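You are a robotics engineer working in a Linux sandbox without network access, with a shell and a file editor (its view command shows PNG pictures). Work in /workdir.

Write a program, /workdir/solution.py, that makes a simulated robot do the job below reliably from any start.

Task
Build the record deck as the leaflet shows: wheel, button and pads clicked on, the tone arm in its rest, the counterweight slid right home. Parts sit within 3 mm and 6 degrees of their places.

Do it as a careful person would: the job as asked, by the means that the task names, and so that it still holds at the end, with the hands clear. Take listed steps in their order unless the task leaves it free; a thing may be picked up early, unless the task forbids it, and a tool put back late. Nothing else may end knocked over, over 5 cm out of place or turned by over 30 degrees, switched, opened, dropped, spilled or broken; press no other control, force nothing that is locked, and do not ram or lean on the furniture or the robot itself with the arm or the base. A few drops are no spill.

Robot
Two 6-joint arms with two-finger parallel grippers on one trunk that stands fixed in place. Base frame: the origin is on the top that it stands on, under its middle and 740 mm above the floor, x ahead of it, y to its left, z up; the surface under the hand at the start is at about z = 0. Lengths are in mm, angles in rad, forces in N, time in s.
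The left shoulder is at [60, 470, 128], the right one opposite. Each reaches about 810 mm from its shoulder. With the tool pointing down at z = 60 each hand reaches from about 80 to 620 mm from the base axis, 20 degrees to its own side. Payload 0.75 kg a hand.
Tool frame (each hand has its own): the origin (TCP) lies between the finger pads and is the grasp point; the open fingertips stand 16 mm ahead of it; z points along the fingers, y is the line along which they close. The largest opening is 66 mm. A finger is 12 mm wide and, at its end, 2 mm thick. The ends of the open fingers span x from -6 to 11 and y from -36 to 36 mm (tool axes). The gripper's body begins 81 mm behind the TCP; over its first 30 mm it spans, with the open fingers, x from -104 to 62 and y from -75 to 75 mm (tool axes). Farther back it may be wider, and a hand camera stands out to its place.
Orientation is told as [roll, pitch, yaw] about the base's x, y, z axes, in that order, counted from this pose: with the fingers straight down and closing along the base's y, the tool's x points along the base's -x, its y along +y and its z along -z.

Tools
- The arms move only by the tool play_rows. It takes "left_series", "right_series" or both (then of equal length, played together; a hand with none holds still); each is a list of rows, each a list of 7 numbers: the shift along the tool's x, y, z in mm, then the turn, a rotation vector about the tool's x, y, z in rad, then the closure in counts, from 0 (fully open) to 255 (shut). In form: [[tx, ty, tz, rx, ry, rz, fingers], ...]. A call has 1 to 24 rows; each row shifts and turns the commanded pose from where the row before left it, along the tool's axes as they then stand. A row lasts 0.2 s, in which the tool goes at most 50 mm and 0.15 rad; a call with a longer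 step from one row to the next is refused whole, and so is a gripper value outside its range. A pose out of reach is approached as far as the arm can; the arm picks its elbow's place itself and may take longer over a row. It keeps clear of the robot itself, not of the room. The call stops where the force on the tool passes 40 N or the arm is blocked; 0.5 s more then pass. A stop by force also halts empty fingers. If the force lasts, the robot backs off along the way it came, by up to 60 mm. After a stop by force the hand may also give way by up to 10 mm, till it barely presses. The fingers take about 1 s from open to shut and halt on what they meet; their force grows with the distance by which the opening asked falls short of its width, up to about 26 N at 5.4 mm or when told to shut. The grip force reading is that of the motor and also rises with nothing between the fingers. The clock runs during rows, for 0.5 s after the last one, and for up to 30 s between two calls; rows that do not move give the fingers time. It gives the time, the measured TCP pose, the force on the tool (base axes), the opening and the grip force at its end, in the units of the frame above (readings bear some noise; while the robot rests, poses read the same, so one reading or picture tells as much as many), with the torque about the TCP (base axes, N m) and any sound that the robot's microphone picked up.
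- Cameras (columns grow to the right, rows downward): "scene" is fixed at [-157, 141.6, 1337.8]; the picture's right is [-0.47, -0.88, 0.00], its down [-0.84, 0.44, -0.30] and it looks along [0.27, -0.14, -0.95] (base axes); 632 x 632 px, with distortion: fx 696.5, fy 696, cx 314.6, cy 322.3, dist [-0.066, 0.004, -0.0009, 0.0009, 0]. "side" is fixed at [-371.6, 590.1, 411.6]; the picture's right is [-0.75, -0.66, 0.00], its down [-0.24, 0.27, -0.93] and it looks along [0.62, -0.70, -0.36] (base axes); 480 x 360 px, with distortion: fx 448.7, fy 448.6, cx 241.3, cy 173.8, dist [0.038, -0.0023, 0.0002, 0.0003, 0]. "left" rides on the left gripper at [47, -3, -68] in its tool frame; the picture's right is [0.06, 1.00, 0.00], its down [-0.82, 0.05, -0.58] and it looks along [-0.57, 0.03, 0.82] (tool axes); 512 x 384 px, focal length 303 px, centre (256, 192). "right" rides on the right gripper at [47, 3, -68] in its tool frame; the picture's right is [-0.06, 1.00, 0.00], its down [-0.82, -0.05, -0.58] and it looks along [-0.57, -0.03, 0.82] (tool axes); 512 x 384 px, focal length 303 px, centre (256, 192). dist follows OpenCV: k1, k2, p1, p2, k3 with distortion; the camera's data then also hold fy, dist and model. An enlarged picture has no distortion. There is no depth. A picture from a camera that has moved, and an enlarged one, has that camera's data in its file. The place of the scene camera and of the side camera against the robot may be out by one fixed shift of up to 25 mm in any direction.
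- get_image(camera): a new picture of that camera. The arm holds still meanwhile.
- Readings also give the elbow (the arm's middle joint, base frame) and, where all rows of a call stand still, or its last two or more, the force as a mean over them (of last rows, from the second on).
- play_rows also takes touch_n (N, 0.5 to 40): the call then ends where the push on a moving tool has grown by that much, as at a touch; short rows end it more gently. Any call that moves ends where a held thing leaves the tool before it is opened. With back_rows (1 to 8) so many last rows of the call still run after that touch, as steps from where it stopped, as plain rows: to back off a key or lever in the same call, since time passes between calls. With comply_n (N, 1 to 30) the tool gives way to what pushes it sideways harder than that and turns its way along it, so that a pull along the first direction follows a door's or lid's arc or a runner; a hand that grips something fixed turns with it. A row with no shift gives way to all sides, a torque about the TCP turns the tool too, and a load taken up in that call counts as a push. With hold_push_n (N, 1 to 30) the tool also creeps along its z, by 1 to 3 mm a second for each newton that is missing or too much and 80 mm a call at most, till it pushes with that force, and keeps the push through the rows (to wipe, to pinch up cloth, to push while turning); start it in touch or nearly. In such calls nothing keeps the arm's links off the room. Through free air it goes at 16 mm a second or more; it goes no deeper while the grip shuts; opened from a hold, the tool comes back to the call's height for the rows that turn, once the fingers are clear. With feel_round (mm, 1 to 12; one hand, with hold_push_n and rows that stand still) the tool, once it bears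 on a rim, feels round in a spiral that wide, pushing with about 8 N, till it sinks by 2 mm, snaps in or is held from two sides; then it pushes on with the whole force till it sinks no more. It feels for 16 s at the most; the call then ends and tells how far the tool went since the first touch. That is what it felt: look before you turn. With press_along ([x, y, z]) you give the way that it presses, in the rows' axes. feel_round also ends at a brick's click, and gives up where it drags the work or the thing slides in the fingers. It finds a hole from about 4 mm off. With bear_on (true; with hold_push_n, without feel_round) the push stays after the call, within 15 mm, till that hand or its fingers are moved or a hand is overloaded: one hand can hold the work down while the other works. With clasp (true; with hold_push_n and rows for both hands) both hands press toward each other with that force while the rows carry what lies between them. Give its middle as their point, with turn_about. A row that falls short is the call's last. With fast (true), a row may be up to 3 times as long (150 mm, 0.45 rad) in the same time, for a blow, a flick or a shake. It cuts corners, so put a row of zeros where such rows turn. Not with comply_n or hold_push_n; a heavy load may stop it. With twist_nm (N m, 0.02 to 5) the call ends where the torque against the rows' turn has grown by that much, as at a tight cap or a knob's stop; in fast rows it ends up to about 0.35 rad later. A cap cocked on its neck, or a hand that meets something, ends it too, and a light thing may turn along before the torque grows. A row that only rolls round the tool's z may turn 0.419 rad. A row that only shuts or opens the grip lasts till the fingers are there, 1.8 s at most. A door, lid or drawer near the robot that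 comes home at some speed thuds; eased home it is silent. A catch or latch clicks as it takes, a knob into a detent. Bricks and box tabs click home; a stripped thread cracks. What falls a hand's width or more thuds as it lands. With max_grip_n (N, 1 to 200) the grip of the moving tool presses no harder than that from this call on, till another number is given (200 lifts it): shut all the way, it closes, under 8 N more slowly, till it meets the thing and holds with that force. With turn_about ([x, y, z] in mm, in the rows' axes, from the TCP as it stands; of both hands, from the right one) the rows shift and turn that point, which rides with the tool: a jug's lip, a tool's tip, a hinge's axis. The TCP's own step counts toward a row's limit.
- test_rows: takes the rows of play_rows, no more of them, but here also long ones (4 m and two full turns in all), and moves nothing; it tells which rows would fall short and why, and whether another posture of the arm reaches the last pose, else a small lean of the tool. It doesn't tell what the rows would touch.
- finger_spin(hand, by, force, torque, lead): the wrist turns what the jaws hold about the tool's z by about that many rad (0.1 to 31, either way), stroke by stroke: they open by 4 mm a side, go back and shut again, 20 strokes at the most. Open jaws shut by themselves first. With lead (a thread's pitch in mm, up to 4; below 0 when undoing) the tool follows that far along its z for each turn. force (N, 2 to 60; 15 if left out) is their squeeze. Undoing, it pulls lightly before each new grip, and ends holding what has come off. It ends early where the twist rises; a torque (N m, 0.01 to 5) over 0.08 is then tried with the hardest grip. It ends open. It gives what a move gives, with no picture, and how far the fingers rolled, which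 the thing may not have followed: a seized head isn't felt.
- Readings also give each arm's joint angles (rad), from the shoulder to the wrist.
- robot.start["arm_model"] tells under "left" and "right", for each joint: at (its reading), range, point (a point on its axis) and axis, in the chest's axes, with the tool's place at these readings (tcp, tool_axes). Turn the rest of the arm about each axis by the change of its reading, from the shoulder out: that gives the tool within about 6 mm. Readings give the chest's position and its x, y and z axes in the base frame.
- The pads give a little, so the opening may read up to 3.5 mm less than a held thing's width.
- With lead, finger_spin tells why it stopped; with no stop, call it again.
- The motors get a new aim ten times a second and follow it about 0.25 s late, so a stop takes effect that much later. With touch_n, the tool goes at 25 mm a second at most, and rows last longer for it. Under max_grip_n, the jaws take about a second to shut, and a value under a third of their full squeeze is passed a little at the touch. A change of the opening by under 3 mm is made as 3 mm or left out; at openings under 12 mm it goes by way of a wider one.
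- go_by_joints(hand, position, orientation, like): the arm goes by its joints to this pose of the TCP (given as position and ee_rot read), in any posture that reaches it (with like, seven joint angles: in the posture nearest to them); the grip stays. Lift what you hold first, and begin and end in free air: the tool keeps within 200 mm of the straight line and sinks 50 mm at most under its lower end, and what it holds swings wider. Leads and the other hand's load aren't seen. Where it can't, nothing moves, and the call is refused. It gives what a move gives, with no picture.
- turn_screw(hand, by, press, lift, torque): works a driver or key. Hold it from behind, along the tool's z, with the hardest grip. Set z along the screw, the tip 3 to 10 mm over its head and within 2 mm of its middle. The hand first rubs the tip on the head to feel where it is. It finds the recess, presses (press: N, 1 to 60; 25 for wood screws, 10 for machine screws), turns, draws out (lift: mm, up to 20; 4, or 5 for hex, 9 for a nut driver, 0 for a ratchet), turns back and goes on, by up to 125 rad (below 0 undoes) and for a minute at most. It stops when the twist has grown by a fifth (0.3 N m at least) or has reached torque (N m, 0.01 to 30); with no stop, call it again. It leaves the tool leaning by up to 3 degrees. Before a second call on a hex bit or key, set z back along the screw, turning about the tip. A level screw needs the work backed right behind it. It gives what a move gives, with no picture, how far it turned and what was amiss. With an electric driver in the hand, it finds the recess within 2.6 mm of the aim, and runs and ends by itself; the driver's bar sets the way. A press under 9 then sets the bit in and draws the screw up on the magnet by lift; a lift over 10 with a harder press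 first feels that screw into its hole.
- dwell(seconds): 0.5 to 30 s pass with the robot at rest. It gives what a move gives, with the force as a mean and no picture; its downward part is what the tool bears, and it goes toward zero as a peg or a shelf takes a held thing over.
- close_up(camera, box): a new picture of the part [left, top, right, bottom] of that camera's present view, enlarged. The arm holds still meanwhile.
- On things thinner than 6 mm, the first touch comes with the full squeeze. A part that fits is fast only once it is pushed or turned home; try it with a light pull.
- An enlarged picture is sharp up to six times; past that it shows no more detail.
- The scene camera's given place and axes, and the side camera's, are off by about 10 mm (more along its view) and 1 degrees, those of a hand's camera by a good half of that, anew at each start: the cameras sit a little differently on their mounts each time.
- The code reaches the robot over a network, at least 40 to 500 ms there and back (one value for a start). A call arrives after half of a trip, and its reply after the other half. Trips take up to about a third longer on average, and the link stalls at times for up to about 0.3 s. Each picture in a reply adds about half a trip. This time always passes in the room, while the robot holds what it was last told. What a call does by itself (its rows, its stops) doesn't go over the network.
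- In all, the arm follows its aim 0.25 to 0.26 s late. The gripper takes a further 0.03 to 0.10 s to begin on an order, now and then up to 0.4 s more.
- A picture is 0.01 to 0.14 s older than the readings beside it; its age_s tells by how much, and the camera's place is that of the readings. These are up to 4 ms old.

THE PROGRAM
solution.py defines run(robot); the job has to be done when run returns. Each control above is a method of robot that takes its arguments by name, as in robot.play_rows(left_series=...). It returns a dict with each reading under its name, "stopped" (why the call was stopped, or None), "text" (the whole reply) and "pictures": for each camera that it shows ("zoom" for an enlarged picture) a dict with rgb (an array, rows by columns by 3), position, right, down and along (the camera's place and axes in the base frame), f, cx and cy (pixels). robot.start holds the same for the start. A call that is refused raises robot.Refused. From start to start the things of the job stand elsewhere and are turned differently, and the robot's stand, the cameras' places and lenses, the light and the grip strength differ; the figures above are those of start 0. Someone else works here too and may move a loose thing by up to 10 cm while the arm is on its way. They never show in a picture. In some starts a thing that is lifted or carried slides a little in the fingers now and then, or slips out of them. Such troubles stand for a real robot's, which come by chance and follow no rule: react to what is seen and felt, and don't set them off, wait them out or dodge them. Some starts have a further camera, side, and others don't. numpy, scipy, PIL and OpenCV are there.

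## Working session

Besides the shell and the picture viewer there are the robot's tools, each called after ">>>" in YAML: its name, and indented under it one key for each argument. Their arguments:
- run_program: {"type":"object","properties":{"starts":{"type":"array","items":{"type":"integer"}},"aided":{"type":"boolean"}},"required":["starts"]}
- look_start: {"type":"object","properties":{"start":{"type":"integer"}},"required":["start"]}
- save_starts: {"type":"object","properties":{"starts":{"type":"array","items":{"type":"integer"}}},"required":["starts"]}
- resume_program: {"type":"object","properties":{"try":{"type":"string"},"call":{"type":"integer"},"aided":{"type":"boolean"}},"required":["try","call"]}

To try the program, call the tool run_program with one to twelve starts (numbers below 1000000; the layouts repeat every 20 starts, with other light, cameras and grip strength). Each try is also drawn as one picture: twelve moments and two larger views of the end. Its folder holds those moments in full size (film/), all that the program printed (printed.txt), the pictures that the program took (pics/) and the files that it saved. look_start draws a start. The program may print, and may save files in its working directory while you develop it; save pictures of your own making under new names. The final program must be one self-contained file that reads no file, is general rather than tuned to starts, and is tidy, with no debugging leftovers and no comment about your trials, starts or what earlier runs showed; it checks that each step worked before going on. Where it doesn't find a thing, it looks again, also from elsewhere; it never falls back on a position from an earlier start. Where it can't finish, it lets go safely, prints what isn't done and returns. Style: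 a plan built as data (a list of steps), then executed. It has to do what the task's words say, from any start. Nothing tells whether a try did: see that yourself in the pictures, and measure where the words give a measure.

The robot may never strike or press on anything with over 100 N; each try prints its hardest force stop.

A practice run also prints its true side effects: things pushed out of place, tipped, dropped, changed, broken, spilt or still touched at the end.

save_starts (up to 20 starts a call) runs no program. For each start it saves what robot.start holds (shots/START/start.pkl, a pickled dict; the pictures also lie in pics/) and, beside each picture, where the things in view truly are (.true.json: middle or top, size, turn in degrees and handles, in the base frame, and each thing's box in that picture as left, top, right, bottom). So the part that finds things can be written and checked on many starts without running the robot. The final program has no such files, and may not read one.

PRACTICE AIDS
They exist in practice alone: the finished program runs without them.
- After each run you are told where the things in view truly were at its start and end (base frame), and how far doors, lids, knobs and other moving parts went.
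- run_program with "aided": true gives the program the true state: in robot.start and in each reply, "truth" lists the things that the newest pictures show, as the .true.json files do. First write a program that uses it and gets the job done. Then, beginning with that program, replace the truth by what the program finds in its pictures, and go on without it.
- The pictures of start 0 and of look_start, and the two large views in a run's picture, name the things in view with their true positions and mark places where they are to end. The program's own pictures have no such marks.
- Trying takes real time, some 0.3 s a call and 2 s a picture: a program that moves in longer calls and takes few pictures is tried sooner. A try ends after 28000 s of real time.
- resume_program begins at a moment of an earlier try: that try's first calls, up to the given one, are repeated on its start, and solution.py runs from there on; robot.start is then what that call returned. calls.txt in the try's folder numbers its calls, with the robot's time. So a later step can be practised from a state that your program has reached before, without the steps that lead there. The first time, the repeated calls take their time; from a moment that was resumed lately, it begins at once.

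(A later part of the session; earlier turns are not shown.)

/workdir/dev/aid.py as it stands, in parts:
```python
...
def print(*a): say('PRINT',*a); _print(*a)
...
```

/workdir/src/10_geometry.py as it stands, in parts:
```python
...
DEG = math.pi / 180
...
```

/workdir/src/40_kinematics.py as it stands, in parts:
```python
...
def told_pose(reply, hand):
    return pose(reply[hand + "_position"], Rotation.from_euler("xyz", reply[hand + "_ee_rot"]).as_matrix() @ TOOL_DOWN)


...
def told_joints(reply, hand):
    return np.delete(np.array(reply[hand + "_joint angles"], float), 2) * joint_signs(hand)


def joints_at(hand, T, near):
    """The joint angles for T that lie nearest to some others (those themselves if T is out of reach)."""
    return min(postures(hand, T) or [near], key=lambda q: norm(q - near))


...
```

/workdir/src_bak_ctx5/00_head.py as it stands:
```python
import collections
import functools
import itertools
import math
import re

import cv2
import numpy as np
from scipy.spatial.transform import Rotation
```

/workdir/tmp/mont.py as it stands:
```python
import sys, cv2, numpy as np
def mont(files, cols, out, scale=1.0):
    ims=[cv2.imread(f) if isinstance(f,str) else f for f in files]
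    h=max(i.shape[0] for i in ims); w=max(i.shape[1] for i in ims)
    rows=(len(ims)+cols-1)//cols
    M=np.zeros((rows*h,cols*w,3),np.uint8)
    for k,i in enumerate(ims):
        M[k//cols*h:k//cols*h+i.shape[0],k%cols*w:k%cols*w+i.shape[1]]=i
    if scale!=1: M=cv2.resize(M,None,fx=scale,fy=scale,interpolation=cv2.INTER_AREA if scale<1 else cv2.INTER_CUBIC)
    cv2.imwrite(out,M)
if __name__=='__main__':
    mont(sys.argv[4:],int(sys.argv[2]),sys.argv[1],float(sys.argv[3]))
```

```bash
cd /workdir; for s in 0 13 2; do echo "-- $s"; awk '/^== pad 1/{f=1} /^== rest/{f=0} f' runs/034_start$s/log.txt | grep -v 'confirm\|inspect\|settle' | cut -c1-290; done
```

```text
-- 0
== pad 1 clock 206.2
 # 129 play_rows | left hand out of reach, approached as far as the arm can: row 3 (row 3: the arm would meet the robot's body; short by 9.0 mm and 0.0 rad)
take #129  left cost 7.6 lean 0 w22 op40 short0 tool(3.0 0.0 16.6) !! the left arm fell short
PRINT pad 1: the left arm fell short
located pad 1 [154.1 318.3   4.7]
face #137   
lying pad 1 0.69 low 2.0
== pad 2 clock 231.5
take #146  left cost 7.9 lean 12 w22 op40 short0 tool(5.3 0.0 17.4) 
refit #149 s0.55 d(0.8 -1.2 0.0 -0.0 0.0 -0.3) v27  
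slip_on #157  True (0.6 0.9 -2.8) F(1.0 -1.6 0.8) 
 # 166 play_rows | heard: snap
drive #166  (0.0 0.5 13.6) (0.6 0.3 10.1) (0.2 -0.7 8.8)2 (2.1 -2.6 6.1)5 (2.7 -3.7 4.4)5 (3.2 -4.0 2.5)7 (3.2 -4.3 0.9)9 (3.6 -4.2 0.4)11 (4.1 -4.4 -1.0)15 F(3.5 0.9 13.0) 
let go at (4.4 2.7 -12.9) rot(3.3 5.3 78.5) F(3.5 0.9 13.0)
 refit #170 s0.24 d(2.3 -0.2 -0.0 -0.0 0.0 7.3) v31  
standing_out #170 s0.68 d(-0.0 0.5 -3.1 -0.1 2.1 -0.0) v32 -3.1 
== pad 3 clock 284.4
take #179  left cost 8.1 lean 12 w22 op40 short0 tool(5.3 0.0 17.4) 
PRINT pad 3: the left arm has no clear way
 let go at (-538.4 -39.9 -66.3) rot(0.1 0.1 98.2) F(2.0 -1.4 5.6)
set_down #187   
located pad 3 [417.2 465.    0. ]
-- 13
== pad 1 clock 245.4
take #152  left cost 6.6 lean 0 w22 op40 short0 tool(3.0 0.0 16.6) 
refit #155 s0.74 d(0.0 0.7 0.0 -0.0 -0.0 -0.1) v26  
slip_on #161  True (-0.5 0.2 -4.3) F(-0.6 0.3 -0.4) 
 # 168 play_rows | heard: snap
drive #168  (0.3 0.1 12.0) (-0.3 0.6 7.9) (-0.2 0.4 6.5)2 (-1.6 0.7 4.0)4 (-2.0 0.5 2.4)4 (-2.0 0.8 1.1)7 (-2.2 0.6 -0.5)9 F(-2.1 2.4 14.6) 
let go at (2.6 -0.8 -12.5) rot(5.2 -2.5 -179.9) F(-2.1 2.4 14.6)
 refit #172 s0.37 d(-0.6 -0.8 0.0 0.0 0.0 -1.2) v30  
standing_out #172 s0.68 d(0.5 -0.1 -0.9 -0.2 -0.4 0.0) v31 -0.9 
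== pad 2 clock 292.0
take #180  left cost 6.6 lean 0 w22 op40 short0 tool(3.0 0.0 16.6) 
refit #183 s0.73 d(0.3 -0.0 0.0 0.0 -0.0 -0.2) v34  
slip_on #193  True (0.0 1.2 -2.5) F(1.4 -2.5 0.7) 
drive #202  (0.4 0.9 15.6) (2.1 1.4 12.1)3 (2.6 1.0 11.2)2 (3.1 1.1 8.7)6 (3.1 0.8 8.0)6 (2.7 0.5 6.3)10 (2.5 0.3 3.9)12 (3.0 -0.0 3.4)12 (2.8 0.9 -0.8)16 F(4.2 -3.5 15.6) 
let go at (2.4 1.2 -12.8) rot(2.9 4.0 2.1) F(4.2 -3.5 15.6)
 refit #206 s0.35 d(0.9 -0.8 0.0 0.0 0.0 0.6) v38  
standing_out #206 s0.21 d(-0.7 -0.3 -0.8 -0.5 0.6 -0.0) v39 None 
PRINT pad 2: it isn't on its seat
located pad 2 [318.6  55.1  71.3]
face #213   
lying pad 2 0.64 low 68.4
== pad 3 clock 360.0
take #222  left cost 6.6 lean 0 w22 op40 short0 tool(3.0 0.0 16.6) 
refit #225 s0.67 d(-0.2 0.6 -0.0 -0.0 0.0 1.4) v43  
slip_on #231  True (-0.2 -0.4 -2.3) F(0.5 -2.2 0.9) 
 # 241 play_rows | heard: snap
drive #241  (0.8 -0.1 15.0) (-0.0 -0.7 11.6)2 (0.4 -1.3 9.7)1 (0.9 -2.3 8.2)3 (0.7 -4.7 5.2)6 (1.4 -5.2 3.8)6 (2.0 -6.0 1.7)8 (2.1 -6.0 1.6)8 (2.3 -6.1 1.2)13 (2.1 -6.4 0.1)17 F(-3.0 -4.0 16.2) 
let go at (5.2 -2.6 -11.8) rot(5.9 5.7 40.6) F(-3.0 -4.0 16.2)
 refit #245 s0.48 d(-1.3 0.1 -0.0 -0.0 -0.0 -4.5) v47  
standing_out #245 s0.75 d(0.4 -0.2 -0.6 0.3 -0.3 -0.0) v48 -0.6 
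-- 2
== pad 1 clock 269.7
take #146  left cost 6.6 lean 0 w22 op40 short0 tool(3.0 0.0 16.6) 
refit #149 s0.72 d(-0.0 0.8 0.0 -0.0 -0.0 0.2) v26  
slip_on #158  True (0.2 0.1 -5.0) F(1.8 -3.6 0.0) 
 # 165 play_rows | heard: snap
drive #165  (-0.1 -0.7 11.4) (-0.4 -0.7 8.4) (-0.7 -0.6 7.3)2 (-1.2 -0.5 6.1)6 (-1.8 -0.0 3.8)9 (-2.1 -0.5 1.8)9 (-2.3 -0.6 -0.1)10 F(-4.2 6.6 13.2) 
let go at (2.6 0.5 -12.1) rot(-5.3 2.4 179.7) F(-4.2 6.6 13.2)
 refit #169 s0.37 d(-1.5 1.3 0.0 0.0 0.0 0.6) v30  
standing_out #169 s0.64 d(0.6 -0.3 -3.2 -1.9 -1.6 -0.0) v31 -3.2 
== pad 2 clock 329.6
take #177  left cost 7.0 lean 0 w22 op40 short0 tool(3.0 0.0 16.6) 
refit #180 s0.41 d(2.0 -0.8 -0.0 -0.0 -0.0 0.6) v34  
slip_on #189  True (0.3 -0.2 -4.8) F(-0.1 0.0 0.6) 
 # 198 play_rows | heard: snap
drive #198  (-0.1 0.5 12.5) (-1.7 -0.1 10.2)2 (-2.7 -0.3 9.1)2 (-4.2 -1.5 5.8)5 (-4.6 -1.2 4.9)5 (-5.8 -0.4 2.6)8 (-6.1 -0.7 2.0)8 (-6.1 -1.1 1.5)12 (-6.0 -1.3 0.0)16 F(7.4 -4.5 18.2) 
let go at (4.9 2.3 -11.9) rot(-8.6 -5.8 -161.3) F(7.4 -4.5 18.2)
 refit #202 s0.19 d(6.7 0.2 0.0 -0.0 0.0 5.5) v38  !! the platter isn't where it was
standing_out #202  None !! the platter isn't where it was
PRINT pad 2: the platter isn't where it was
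located pad 2 [378.4  60.7  67. ]
face #208   
lying pad 2 0.68 low 66.3
== pad 3 clock 402.0
take #217  left cost 7.0 lean 0 w22 op40 short0 tool(3.0 0.0 16.6) 
refit #220 s0.42 d(2.6 -0.4 -0.0 -0.0 0.0 -2.0) v42  
slip_on #227  True (-0.1 -0.4 -1.1) (-0.1 -1.1 -2.0) F(-1.3 3.7 0.2) 
drive #236  (0.6 -0.8 16.4) (0.7 -3.3 13.1)4 (1.5 -2.9 11.9)3 (1.3 -3.7 10.0)6 (0.4 -3.9 8.7)8 (0.8 -2.9 7.3)11 (-0.8 -2.4 4.4)14 (-1.0 -2.5 4.3)14 (-1.1 -2.8 4.1)18 F(-4.3 5.1 14.9) 
let go at (1.4 -2.4 -7.9) rot(1.9 4.4 57.9) F(-4.3 5.1 14.9)
 refit #240 s0.43 d(-3.9 -1.6 0.0 -0.0 0.0 7.4) v46  
standing_out #240 s0.06 d(-0.4 -0.4 5.4 0.1 -0.6 -0.0) v47 None 
PRINT pad 3: it isn't on its seat
located pad 3 [270.8  14.3  50. ]
```

```bash
cd /workdir; ls runs/034_start2/*.jpg | sed -n 24,48p | xargs -n1 basename | tr '\n' ' '; python3 tmp/mont.py tmp/m.png 3 1 runs/034_start2/v029*.jpg runs/034_start2/v030*.jpg runs/034_start2/v033*.jpg  runs/034_start2/v037*.jpg runs/034_start2/v038*.jpg runs/034_start2/v041*.jpg runs/034_start2/v045*.jpg runs/034_start2/v046*.jpg runs/034_start13/v037*.jpg
```

```text
v024_pad1_confirm.jpg v025_pad1_inspect.jpg v026_platter_refit.jpg v027_pad1_inspect.jpg v028_pad1_inspect.jpg v029_driven.jpg v030_platter_refit.jpg v031_pad1_standing_out.jpg v032_pad2_confirm.jpg v033_pad2_inspect.jpg v034_platter_refit.jpg v035_pad2_inspect.jpg v036_pad2_inspect.jpg v037_driven.jpg v038_platter_refit.jpg v039_lying.jpg v040_pad3_confirm.jpg v041_pad3_inspect.jpg v042_platter_refit.jpg v043_pad3_inspect.jpg v044_pad3_inspect.jpg v045_driven.jpg v046_platter_refit.jpg v047_pad3_standing_out.jpg v048_rest_confirm.jpg 
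```

View /workdir/tmp/m.png

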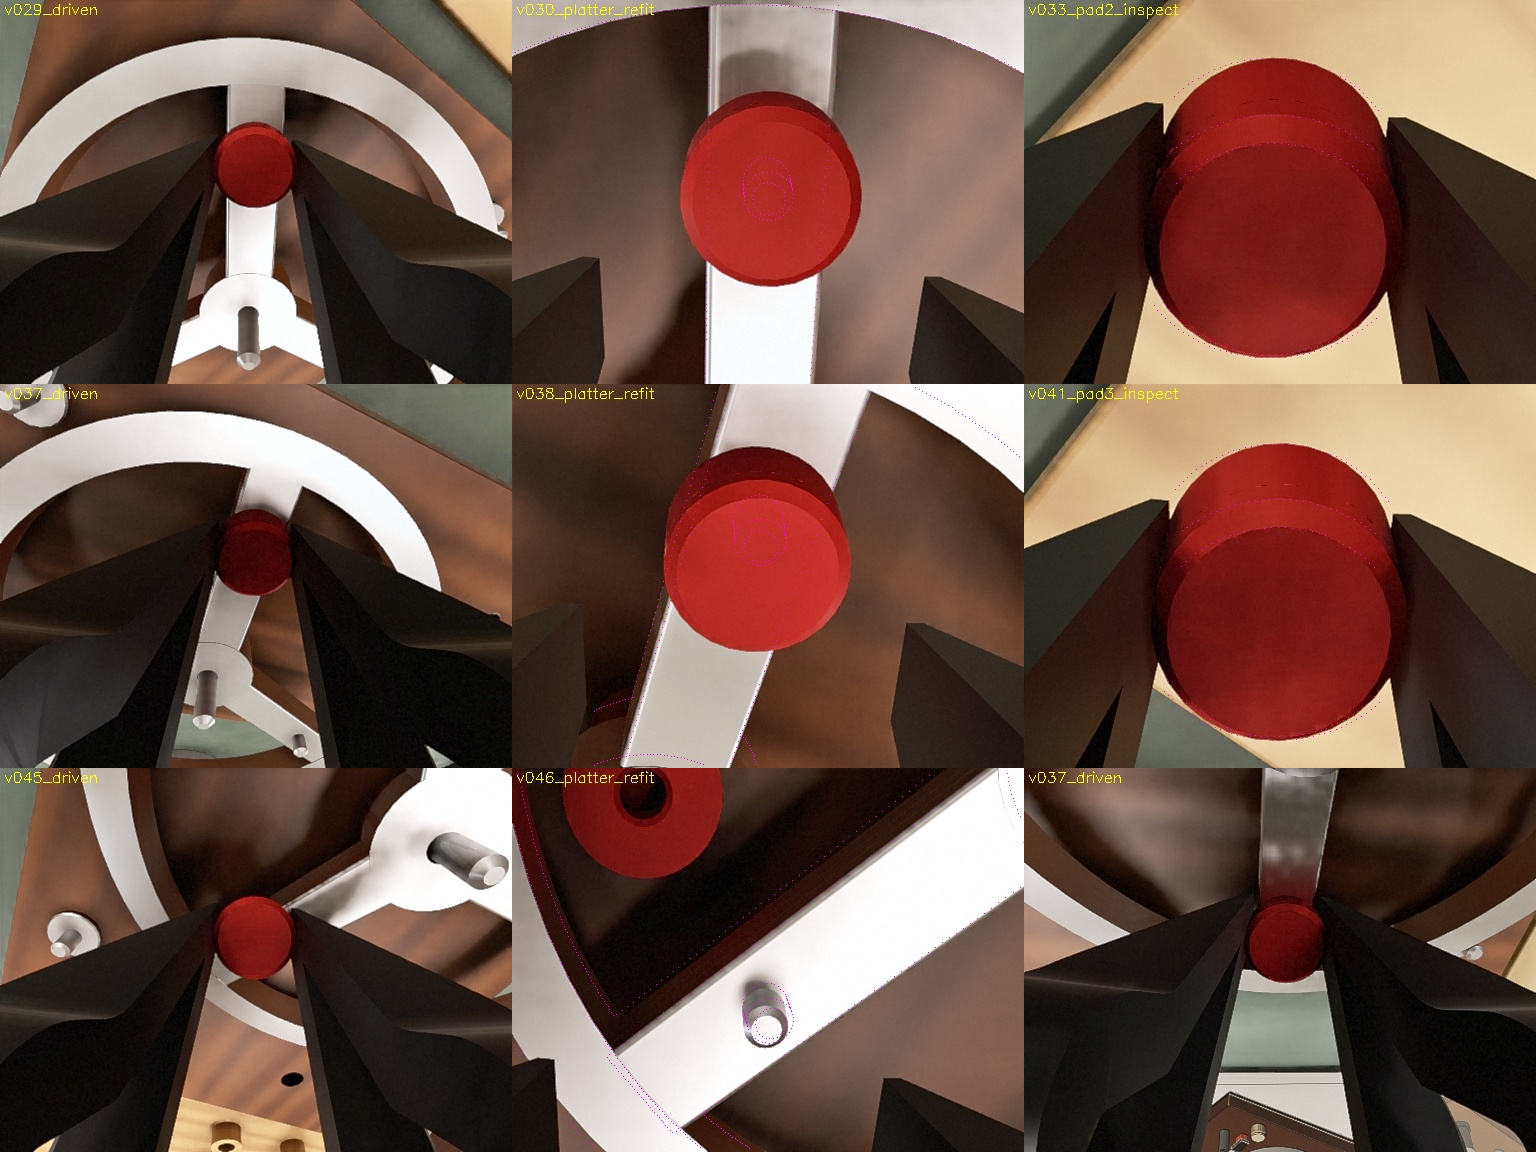

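```bash
cd /workdir
awk '/^== pillar/{f=1} f' runs/034_start13/log.txt | cut -c1-330 | head -14; awk '/^== weight/{f=1} f' runs/034_start[02]/log.txt | grep 'take\|settle\|slip\|drive\|let go\|standing' | cut -c1-250;  python3 - <<'E'
exec(open('/workdir/dev/lib.py').read())
log=pickle.load(open('runs/034_start0/calls.pkl','rb'))
for i in (127,128,129,178,179):
    n,kw,r=log[i-1]
    if 'left_position' in r:
        T=told_pose(r,'left'); print(i,n,T[:3,3],(joints_at('left',T,told_joints(r,'left'))/DEG).round(0),T[:3,0].round(2),T[:3,2].round(2))
E
```

```text
== pillar clock 470.3
 confirm #285 s0.73 d(-0.6 -0.4 0.1 -0.1 -0.1 -0.0) v56  
 inspect #290 s0.24 h1 d(-3.7 -5.4 -5.9 -9.1 6.4 0.1) v57 open 16.5 
take #290  right cost 3.1 lean 0 w18 op36 short0 tool(3.0 0.0 53.8) 
refit #293 s0.78 d(-0.2 0.2 -0.0 0.0 0.0 0.2) v58  
inspect #295 s0.28 h7 d(15.1 20.9 10.7 26.7 -17.4 -1.3) v59 open 16.5 
 settle #299  (-0.0 0.7 9.3) (-0.2 -0.8 9.5) (0.4 0.0 11.2) 
slip_on #302  False (3.1 0.3 7.9) (2.6 0.4 7.5) (1.7 0.6 6.5) F(-4.6 -7.4 -0.9) 
inspect #304 s0.25 h3 d(2.2 3.5 3.8 6.2 -3.9 -0.4) v60 open 16.5 
 settle #310  (1.3 -0.1 7.8) (1.2 0.5 8.9) (-0.4 0.6 10.0) (0.5 -0.2 10.4) (-0.1 -0.2 10.7) 
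 inspect #312 s0.26 h1 d(2.8 2.6 0.2 0.9 -1.8 -0.1) v61 open 16.5 
slip_on #312  False (3.7 -1.1 -2.7) F(4.1 4.6 2.0) 
inspect #314 s0.26 h0 d(0.0 -0.0 -0.0 -0.0 -0.0 -0.0) v62 open 16.5 
 settle #317  (0.3 0.3 6.9) (-0.0 0.2 7.0) 
take #282  right cost 10.3 lean 105 w23 op35 short0 tool(-11.7 0.0 8.0) 
 settle #290  (-0.1 0.0 12.3) 
slip_on #292  True (-0.7 -0.5 -2.5) F(1.5 -0.5 -0.5) 
drive #297  (-0.8 0.6 18.2) (-0.5 0.4 12.3) (-0.1 0.2 6.3) (-0.6 0.1 0.8) (-0.1 -0.5 -0.3) F(0.3 0.2 0.7) 
let go at (-0.4 -0.7 -0.3) rot(-1.5 3.7 11.6) F(0.3 0.2 0.7)
standing_out #301 s0.79 d(0.8 -0.1 0.2 -0.0 -0.3 -0.0) v65 0.8 
take #34  right cost 7.8 lean 12 w24 op42 short6 tool(1.7 0.0 34.3) 
 settle #44  (0.6 -0.1 6.4) (-0.0 -0.1 6.1) 
slip_on #46  True (-0.6 0.2 -1.9) F(2.8 4.8 2.9) 
drive #52  (-0.5 0.0 12.5) (-0.4 0.1 11.6)3 (-0.5 -0.0 8.8)7 (0.1 -0.1 7.0)7 (0.3 -0.2 5.9)9 (-1.0 0.0 -1.0)12 F(-0.7 -0.4 10.2) 
let go at (-0.8 -1.7 5.0) rot(-1.3 1.7 60.0) F(-0.7 -0.4 10.2)
standing_out #56 s0.75 d(-0.2 -0.1 6.5 1.6 0.3 -0.0) v7 6.5 
 settle #62  (0.3 0.3 7.2) (0.3 0.2 7.3) 
 drive #73  (-1.3 -0.1 20.8) (-0.4 0.1 19.3) (-0.4 -0.1 19.1)4 (-0.4 -0.0 16.9)8 (-0.1 0.1 14.7)8 (-0.3 -0.0 13.3)8 (-0.6 -0.0 13.0)11 (-0.6 -0.0 12.9)15 (-0.6 -0.0 12.8)20 (-0.6 -0.0 12.9)25 (-0.7 -0.1 12.8)26 F(-2.2 3.5 27.9) 
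standing_out #76 s0.78 d(-0.0 -0.1 0.3 -0.0 0.2 0.0) v9 0.3 
take #85  right cost 4.1 lean 24 w7 op25 short0 tool(2.4 0.0 68.0) 
 settle #96  (0.1 -1.0 5.9) (0.3 -0.2 6.2) 
slip_on #98  True (0.1 0.3 -5.1) F(0.4 1.0 -1.0) 
drive #103  (-0.1 -0.3 21.9) (-0.5 -0.2 16.1) (-0.7 -0.1 10.6) (-0.7 0.0 4.3) (-0.8 -0.1 -0.3) F(-2.6 -2.8 -2.8) 
let go at (-1.9 -2.5 -0.2) rot(-0.8 2.4 59.7) F(-2.6 -2.8 -2.8)
standing_out #107 s0.72 d(-0.1 0.4 0.2 0.9 -0.6 0.0) v16 0.2 
take #116  left cost 3.5 lean 0 w15 op33 short0 tool(24.0 0.0 8.1) 
 settle #127  (1.2 0.7 2.4) (0.2 0.4 1.9) (0.3 0.3 1.7) (0.3 0.2 1.5) 
slip_on #129  True (0.9 -0.5 -7.9) F(1.5 -3.2 -3.1) 
drive #134  (0.8 -0.3 19.6) (-0.2 -0.4 9.7) (0.1 -0.0 2.2) (-0.7 -0.4 0.4) (-0.4 -0.3 -0.9)2 F(-1.3 2.4 0.0) 
let go at (0.5 -0.3 -0.9) rot(3.3 -2.0 119.8) F(-1.3 2.4 0.0)
standing_out #138 s0.75 d(-0.4 0.5 0.2 -0.1 -0.0 0.0) v23 0.2 
take #146  left cost 6.6 lean 0 w22 op40 short0 tool(3.0 0.0 16.6) 
 settle #156  (0.7 0.1 5.9) (0.1 0.4 5.9) (0.1 0.5 6.1) (0.2 0.3 6.3) 
slip_on #158  True (0.2 0.1 -5.0) F(1.8 -3.6 0.0) 
drive #165  (-0.1 -0.7 11.4) (-0.4 -0.7 8.4) (-0.7 -0.6 7.3)2 (-1.2 -0.5 6.1)6 (-1.8 -0.0 3.8)9 (-2.1 -0.5 1.8)9 (-2.3 -0.6 -0.1)10 F(-4.2 6.6 13.2) 
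let go at (2.6 0.5 -12.1) rot(-5.3 2.4 179.7) F(-4.2 6.6 13.2)
standing_out #169 s0.64 d(0.6 -0.3 -3.2 -1.9 -1.6 -0.0) v31 -3.2 
take #177  left cost 7.0 lean 0 w22 op40 short0 tool(3.0 0.0 16.6) 
 settle #187  (0.5 0.9 7.3) (-0.0 0.6 7.6) (0.0 -0.6 7.8) (-0.2 0.0 8.3) 
slip_on #189  True (0.3 -0.2 -4.8) F(-0.1 0.0 0.6) 
drive #198  (-0.1 0.5 12.5) (-1.7 -0.1 10.2)2 (-2.7 -0.3 9.1)2 (-4.2 -1.5 5.8)5 (-4.6 -1.2 4.9)5 (-5.8 -0.4 2.6)8 (-6.1 -0.7 2.0)8 (-6.1 -1.1 1.5)12 (-6.0 -1.3 0.0)16 F(7.4 -4.5 18.2) 
let go at (4.9 2.3 -11.9) rot(-8.6 -5.8 -161.3) F(7.4 -4.5 18.2)
standing_out #202  None !! the platter isn't where it was
take #217  left cost 7.0 lean 0 w22 op40 short0 tool(3.0 0.0 16.6) 
 settle #224  (-0.2 -0.3 7.8) 
slip_on #227  True (-0.1 -0.4 -1.1) (-0.1 -1.1 -2.0) F(-1.3 3.7 0.2) 
drive #236  (0.6 -0.8 16.4) (0.7 -3.3 13.1)4 (1.5 -2.9 11.9)3 (1.3 -3.7 10.0)6 (0.4 -3.9 8.7)8 (0.8 -2.9 7.3)11 (-0.8 -2.4 4.4)14 (-1.0 -2.5 4.3)14 (-1.1 -2.8 4.1)18 F(-4.3 5.1 14.9) 
let go at (1.4 -2.4 -7.9) rot(1.9 4.4 57.9) F(-4.3 5.1 14.9)
standing_out #240 s0.06 d(-0.4 -0.4 5.4 0.1 -0.6 -0.0) v47 None 
take #252  right cost 3.5 lean 0 w17 op35 short0 tool(3.0 0.0 64.5) 
 settle #259  (0.1 -0.1 5.7) 
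slip_on #262  True (-0.7 -1.2 -0.5) (-0.3 -0.1 -1.6) F(3.3 3.4 1.9) 
drive #268  (0.1 0.3 19.6) (-1.1 -0.2 12.2)5 (-1.0 0.2 6.5) (-0.9 0.1 1.1) (-1.2 0.1 0.5) (-0.9 0.2 -0.8)4 F(-0.5 0.4 1.3) 
let go at (-2.2 -2.2 -0.7) rot(-2.4 1.3 0.0) F(-0.5 0.4 1.3)
standing_out #272 s0.44 d(0.2 -0.2 -1.3 -0.3 0.4 0.1) v54 -1.3 
take #282  right cost 3.1 lean 0 w18 op36 short0 tool(3.0 0.0 53.8) 
 settle #294  (-0.2 1.1 6.0) (-0.8 -0.1 6.2) (-0.5 -0.1 6.2) (-0.3 -0.1 6.4) 
slip_on #296  True (-0.2 0.4 -4.6) F(-1.8 -2.4 -2.3) 
drive #300  (1.0 -0.0 14.5) (-0.1 0.0 7.6) (0.9 -0.3 0.3) (0.4 -0.5 0.0) F(-0.4 -3.8 -2.5) 
let go at (-0.8 -1.1 0.1) rot(-0.6 2.5 59.7) F(-0.4 -3.8 -2.5)
standing_out #304 s0.65 d(0.2 0.1 -0.4 0.1 -0.1 -0.0) v61 -0.4 
take #313  right cost 5.7 lean 0 w22 op34 short0 tool(3.0 0.0 17.5) 
 settle #326  (-0.1 0.7 5.5) (0.0 0.7 5.6) (0.0 0.7 5.9) (0.9 -0.3 5.8) (0.2 0.5 5.6) (-0.3 -0.3 4.8) 
slip_on #328  True (-1.2 -1.5 -3.7) F(0.1 0.0 -0.5) 
drive #331  (-0.4 -0.6 3.9) (-0.4 -0.3 2.2) (-1.0 -0.2 -0.1)3 F(-2.4 -2.5 1.0) 
let go at (-1.1 -0.4 -0.1) rot(-1.6 1.1 -0.0) F(-2.4 -2.5 1.0)
standing_out #335 s0.61 d(-0.9 -0.4 0.0 -0.2 0.2 0.2) v68 0.0 
take #344  right cost 7.7 lean 120 w23 op41 short0 tool(-9.1 0.0 4.2) 
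 settle #357  (0.5 -1.2 7.5) (-0.2 0.9 8.8) (-0.4 0.3 8.6) (-0.4 0.3 8.0) (-0.2 -0.7 7.2) (-0.1 -0.6 6.8) 
slip_on #359  True (-0.2 0.3 -4.1) F(0.5 -0.6 -1.7) 
drive #363  (-0.6 1.2 15.3) (-0.1 1.6 8.2) (-0.4 0.8 1.6) (-0.4 -0.2 -1.8) F(-0.2 -1.7 -0.5) 
let go at (-0.5 -0.2 -1.8) rot(-0.5 0.8 -5.8) F(-0.2 -1.7 -0.5)
standing_out #367 s0.77 d(-0.4 0.1 -0.0 0.0 0.3 0.3) v76 -0.4 
127 play_rows [127.9 321.1  69.8] [-100.  -27.  153.   31.   65.   33.] [0.75 0.5  0.43] [ 0.48  0.03 -0.88]
129 play_rows [136.3 321.7  51.9] [-98. -24. 156.  34.  59.  31.] [0.75 0.5  0.44] [ 0.49  0.03 -0.87]
178 play_rows [208.5 157.   72.9] [ -58.    3.  118.  -13.   56. -109.] [-0.53 -0.83  0.19] [-0.13 -0.15 -0.98]
```

```bash
cd /workdir && wc -l src/*.py dev/*.py && cat build.sh && cat src/00_head.py src/10_geometry.py src/20_shapes.py
```

```text
    10 src/00_head.py
    74 src/10_geometry.py
   135 src/20_shapes.py
   235 src/30_views.py
    85 src/40_kinematics.py
    88 src/50_parts.py
   102 src/55_bench.py
   297 src/60_hand.py
    80 src/65_calibration.py
   198 src/70_grasps.py
    23 src/75_plan.py
    83 src/80_shop.py
   276 src/85_work.py
    43 dev/aid.py
    11 dev/cal0.py
    13 dev/cal2.py
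    38 dev/calib1.py
    14 dev/calib3.py
    15 dev/calib4.py
    34 dev/calib5.py
     9 dev/calls.py
    10 dev/data.py
    15 dev/exp1.py
    26 dev/exp10.py
    33 dev/exp11.py
    20 dev/exp2.py
    20 dev/exp3.py
    20 dev/exp4.py
    17 dev/exp5.py
    19 dev/exp6.py
    10 dev/exp7.py
    10 dev/exp8.py
    18 dev/exp9.py
   146 dev/exp_common.py
    31 dev/finger1.py
    19 dev/finger2.py
    26 dev/fread.py
    10 dev/fric1.py
    11 dev/fric2.py
    15 dev/kfit.py
    83 dev/lib.py
    28 dev/parts1.py
    45 dev/parts2.py
    39 dev/parts3.py
    17 dev/plan1.py
     8 dev/plinth0.py
    19 dev/plinth1.py
    22 dev/strokes.py
    13 dev/t1.py
     5 dev/t2.py
    11 dev/tips.py
    85 dev/trace.py
    29 dev/world.py
    10 dev/zero.py
  2753 total
#!/bin/bash
# usage: build.sh [extra files...]  -> solution.py
cd /workdir
python3 - "$@" <<'PY'
import glob,sys
parts=[open(f).read().rstrip('\n') for f in sorted(glob.glob('src/*.py'))+sys.argv[1:]]
open('solution.py','w').write('\n\n\n'.join(parts)+'\n')
PY
python3 -m py_compile solution.py && wc -l solution.py
import collections
import contextlib
import functools
import itertools
import math
import re

import cv2
import numpy as np
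from scipy.spatial.transform import Rotation
# ---------------------------------------------------------------- geometry

X, Y, Z = np.eye(3)
DEG = math.pi / 180


def unit(v):
    v = np.asarray(v, float)
    return v / (np.linalg.norm(v, axis=-1, keepdims=True) + 1e-12)


def norm(v):
    return float(np.linalg.norm(v))


def turn(vector):
    """The rotation matrix of a rotation vector."""
    return cv2.Rodrigues(np.asarray(vector, float))[0]


def turn_of(rotation):
    return Rotation.from_matrix(rotation[:3, :3]).as_rotvec()


def angle_between(a, b):
    return math.acos(float(np.clip(unit(a) @ unit(b), -1, 1)))


def swing(a, b):
    """The shortest rotation that takes direction a to direction b."""
    axis = np.cross(a, b)
    if norm(axis) < 1e-9:
        axis = np.cross(a, X if abs(unit(a)[0]) < 0.9 else Y)
    return turn(unit(axis) * angle_between(a, b))


def wrap(angle, period=2 * math.pi):
    return (angle + period / 2) % period - period / 2


def pose(position=(0, 0, 0), rotation=None):
    T = np.eye(4)
    T[:3, 3] = position
    if rotation is not None:
        T[:3, :3] = rotation
    return T


def inv(T):
    return pose(-T[:3, :3].T @ T[:3, 3], T[:3, :3].T)


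def apply(T, points):
    return np.asarray(points, float) @ T[:3, :3].T + T[:3, 3]


def shifted(T, shift):
    return pose(T[:3, 3] + shift, T[:3, :3])


def nudged(T, step, about=None):
    """T shifted by step[:3] and turned by step[3:] about a point, all in the outer frame."""
    about = T[:3, 3] if about is None else about
    R = turn(step[3:])
    return pose(about + step[:3] + R @ (T[:3, 3] - about), R @ T[:3, :3])


def difference(A, B):
    """The step that nudges B onto A."""
    return np.r_[A[:3, 3] - B[:3, 3], turn_of(A[:3, :3] @ B[:3, :3].T)]


def heading(T):
    return math.atan2(T[1, 0], T[0, 0])
# ---------------------------------------------------------------- solids and their outlines

class Lathe:
    """A turned solid about its z axis: an outer profile of (radius, z), and rims of its bore."""

    def __init__(self, profile, rims=(), bore=0.0, place=None, paint=None):
        self.profile = np.array(profile, float)
        self.rims = np.unique(np.array(list(profile) + list(rims), float), axis=0)
        self.bore = bore
        self.place = np.eye(4) if place is None else place
        self.back = inv(self.place)
        self.paint = paint

    def depth(self, points):
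        """How far points lie inside (below zero: outside)."""
        p = apply(self.back, points)
        r, z = np.hypot(p[..., 0], p[..., 1]), p[..., 2]
        radii, heights = self.profile.T
        radial = np.interp(z, heights + 1e-6 * np.arange(len(heights)), radii) - r
        if self.bore:
            radial = np.minimum(radial, r - self.bore)
        return np.minimum(radial, np.minimum(z - heights[0], heights[-1] - z))

    def outline(self, eye, step):
        points, tangents = [], []
        for r, z in self.rims:
            n = max(12, int(2 * math.pi * r / step))
            a = (np.arange(n) + 0.5) * 2 * math.pi / n
            points.append(np.c_[r * np.cos(a), r * np.sin(a), np.full(n, z)])
            tangents.append(np.c_[-np.sin(a), np.cos(a), np.zeros(n)])
        e = apply(self.back, eye)
        for (r0, z0), (r1, z1) in zip(self.profile, self.profile[1:]):
            if z1 - z0 < 1.5 or abs(r1 - r0) > 1e-6 or math.hypot(e[0], e[1]) < 1.05 * r0:
                continue
            n = max(2, int((z1 - z0) / step))
            z = z0 + (np.arange(n) + 0.5) * (z1 - z0) / n
            for side in (-1, 1):
                a = math.atan2(e[1], e[0]) + side * math.acos(r0 / math.hypot(e[0], e[1]))
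                points.append(np.c_[np.full(n, r0 * math.cos(a)), np.full(n, r0 * math.sin(a)), z])
                tangents.append(np.tile(Z, (n, 1)))
        return apply(self.place, np.vstack(points)), np.vstack(tangents) @ self.place[:3, :3].T

    def pieces(self):
        """The corners of convex pieces that make up the solid."""
        a = np.linspace(0, 2 * math.pi, 25)
        circle = np.c_[np.cos(a), np.sin(a), np.zeros(25)]
        for (r0, z0), (r1, z1) in zip(self.profile, self.profile[1:]):
            rims = np.array([r * circle + z * Z for r, z in ((r0, z0), (r1, z1), (self.bore, z0), (self.bore, z1))])
            for sector in [rims[:, k:k + 2] for k in range(24)] if self.bore > 20 else [rims[:2]] if z1 > z0 else []:
                yield apply(self.place, sector.reshape(-1, 3))

    def skin(self, step):
        """Points all over the surface, with their normals."""
        points, normals = [], []
        closed = np.vstack([[self.bore, self.profile[0, 1]], self.profile, [self.bore, self.profile[-1, 1]]])
        for p, q in zip(closed, closed[1:]):
            if norm(q - p) < 1e-6:
                continue
            along = unit(q - p)
            m = max(1, round(norm(q - p) / step))
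            for r, z in p + np.outer((np.arange(m) + 0.5) / m, q - p):
                a = np.linspace(0, 2 * math.pi, max(4, int(2 * math.pi * r / step)), endpoint=False)
                points.append(np.c_[r * np.cos(a), r * np.sin(a), np.full(len(a), z)])
                normals.append(np.c_[along[1] * np.cos(a), along[1] * np.sin(a), np.full(len(a), -along[0])])
        return apply(self.place, np.vstack(points)), np.vstack(normals) @ self.place[:3, :3].T


class Prism:
    """A convex solid with eight corners, ordered like those of a box (z slowest, y fastest)."""

    FACES = ((0, 1, 3, 2), (4, 5, 7, 6), (0, 1, 5, 4), (2, 3, 7, 6), (0, 2, 6, 4), (1, 3, 7, 5))

    def __init__(self, corners, place=None, paint=None):
        self.corners = apply(np.eye(4) if place is None else place, corners)
        self.faces = self.corners[np.array(self.FACES)]
        normals = unit(np.cross(self.faces[:, 2] - self.faces[:, 0], self.faces[:, 3] - self.faces[:, 1]))
        outward = self.faces.mean(axis=1) - self.corners.mean(axis=0)
        self.normals = normals * np.sign((normals * outward).sum(axis=1))[:, None]
        self.levels = np.einsum("fi,fci->fc", self.normals, self.faces).max(axis=1)
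        self.paint = paint

    def depth(self, points):
        return (self.levels - points @ self.normals.T).min(axis=-1)

    def outline(self, eye, step):
        points, tangents = [], []
        for i, j in itertools.combinations(range(8), 2):
            if i ^ j in (1, 2, 4):
                edge = self.corners[j] - self.corners[i]
                n = max(2, min(60, int(norm(edge) / step)))
                points.append(self.corners[i] + np.outer((np.arange(n) + 0.5) / n, edge))
                tangents.append(np.tile(unit(edge), (n, 1)))
        return np.vstack(points), np.vstack(tangents)

    def pieces(self):
        yield self.corners

    def skin(self, step):
        points, normals = [], []
        for (a, b, c, d), normal in zip(self.faces, self.normals):
            u, v = (np.linspace(0, 1, 2 + int(norm(e) / step))[:, None] for e in (b - a, d - a))
            near, far = a + u * (b - a), d + u * (c - d)
            points.append((near[:, None] + v * (far - near)[:, None]).reshape(-1, 3))
            normals.append(np.tile(normal, (len(points[-1]), 1)))
        return np.vstack(points), np.vstack(normals)


def block(low, high, **more):
    xs, ys, zs = zip(low, high)
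    return Prism([(x, y, z) for z in zs for x in xs for y in ys], **more)


class Shape:
    """A rigid thing made of solids."""

    RAY = np.r_[0.4, 0.8, 1.4, 2.2, 3.2, np.arange(4.5, 30, 2), np.arange(31, 90, 4)]

    def __init__(self, *solids):
        self.solids = solids
        self.corners = np.vstack([piece for s in solids for piece in s.pieces()])

    def depth(self, points):
        return np.max([s.depth(points) for s in self.solids], axis=0)

    def hides(self, points, eye, reach=1.0):
        """Which points the shape hides from the eye."""
        rays = points[:, None] + unit(eye - points)[:, None] * (reach * self.RAY)[:, None]
        return (self.depth(rays) > 0.06).any(axis=1)

    def outline(self, eye, step):
        """Points and tangents of the edges that are seen from the eye."""
        parts = [s.outline(eye, step) for s in self.solids]
        points, tangents = (np.vstack(p) for p in zip(*parts))
        seen = ~self.hides(points, eye) & (self.depth(points) < 0.06)
        return points[seen], tangents[seen]
```

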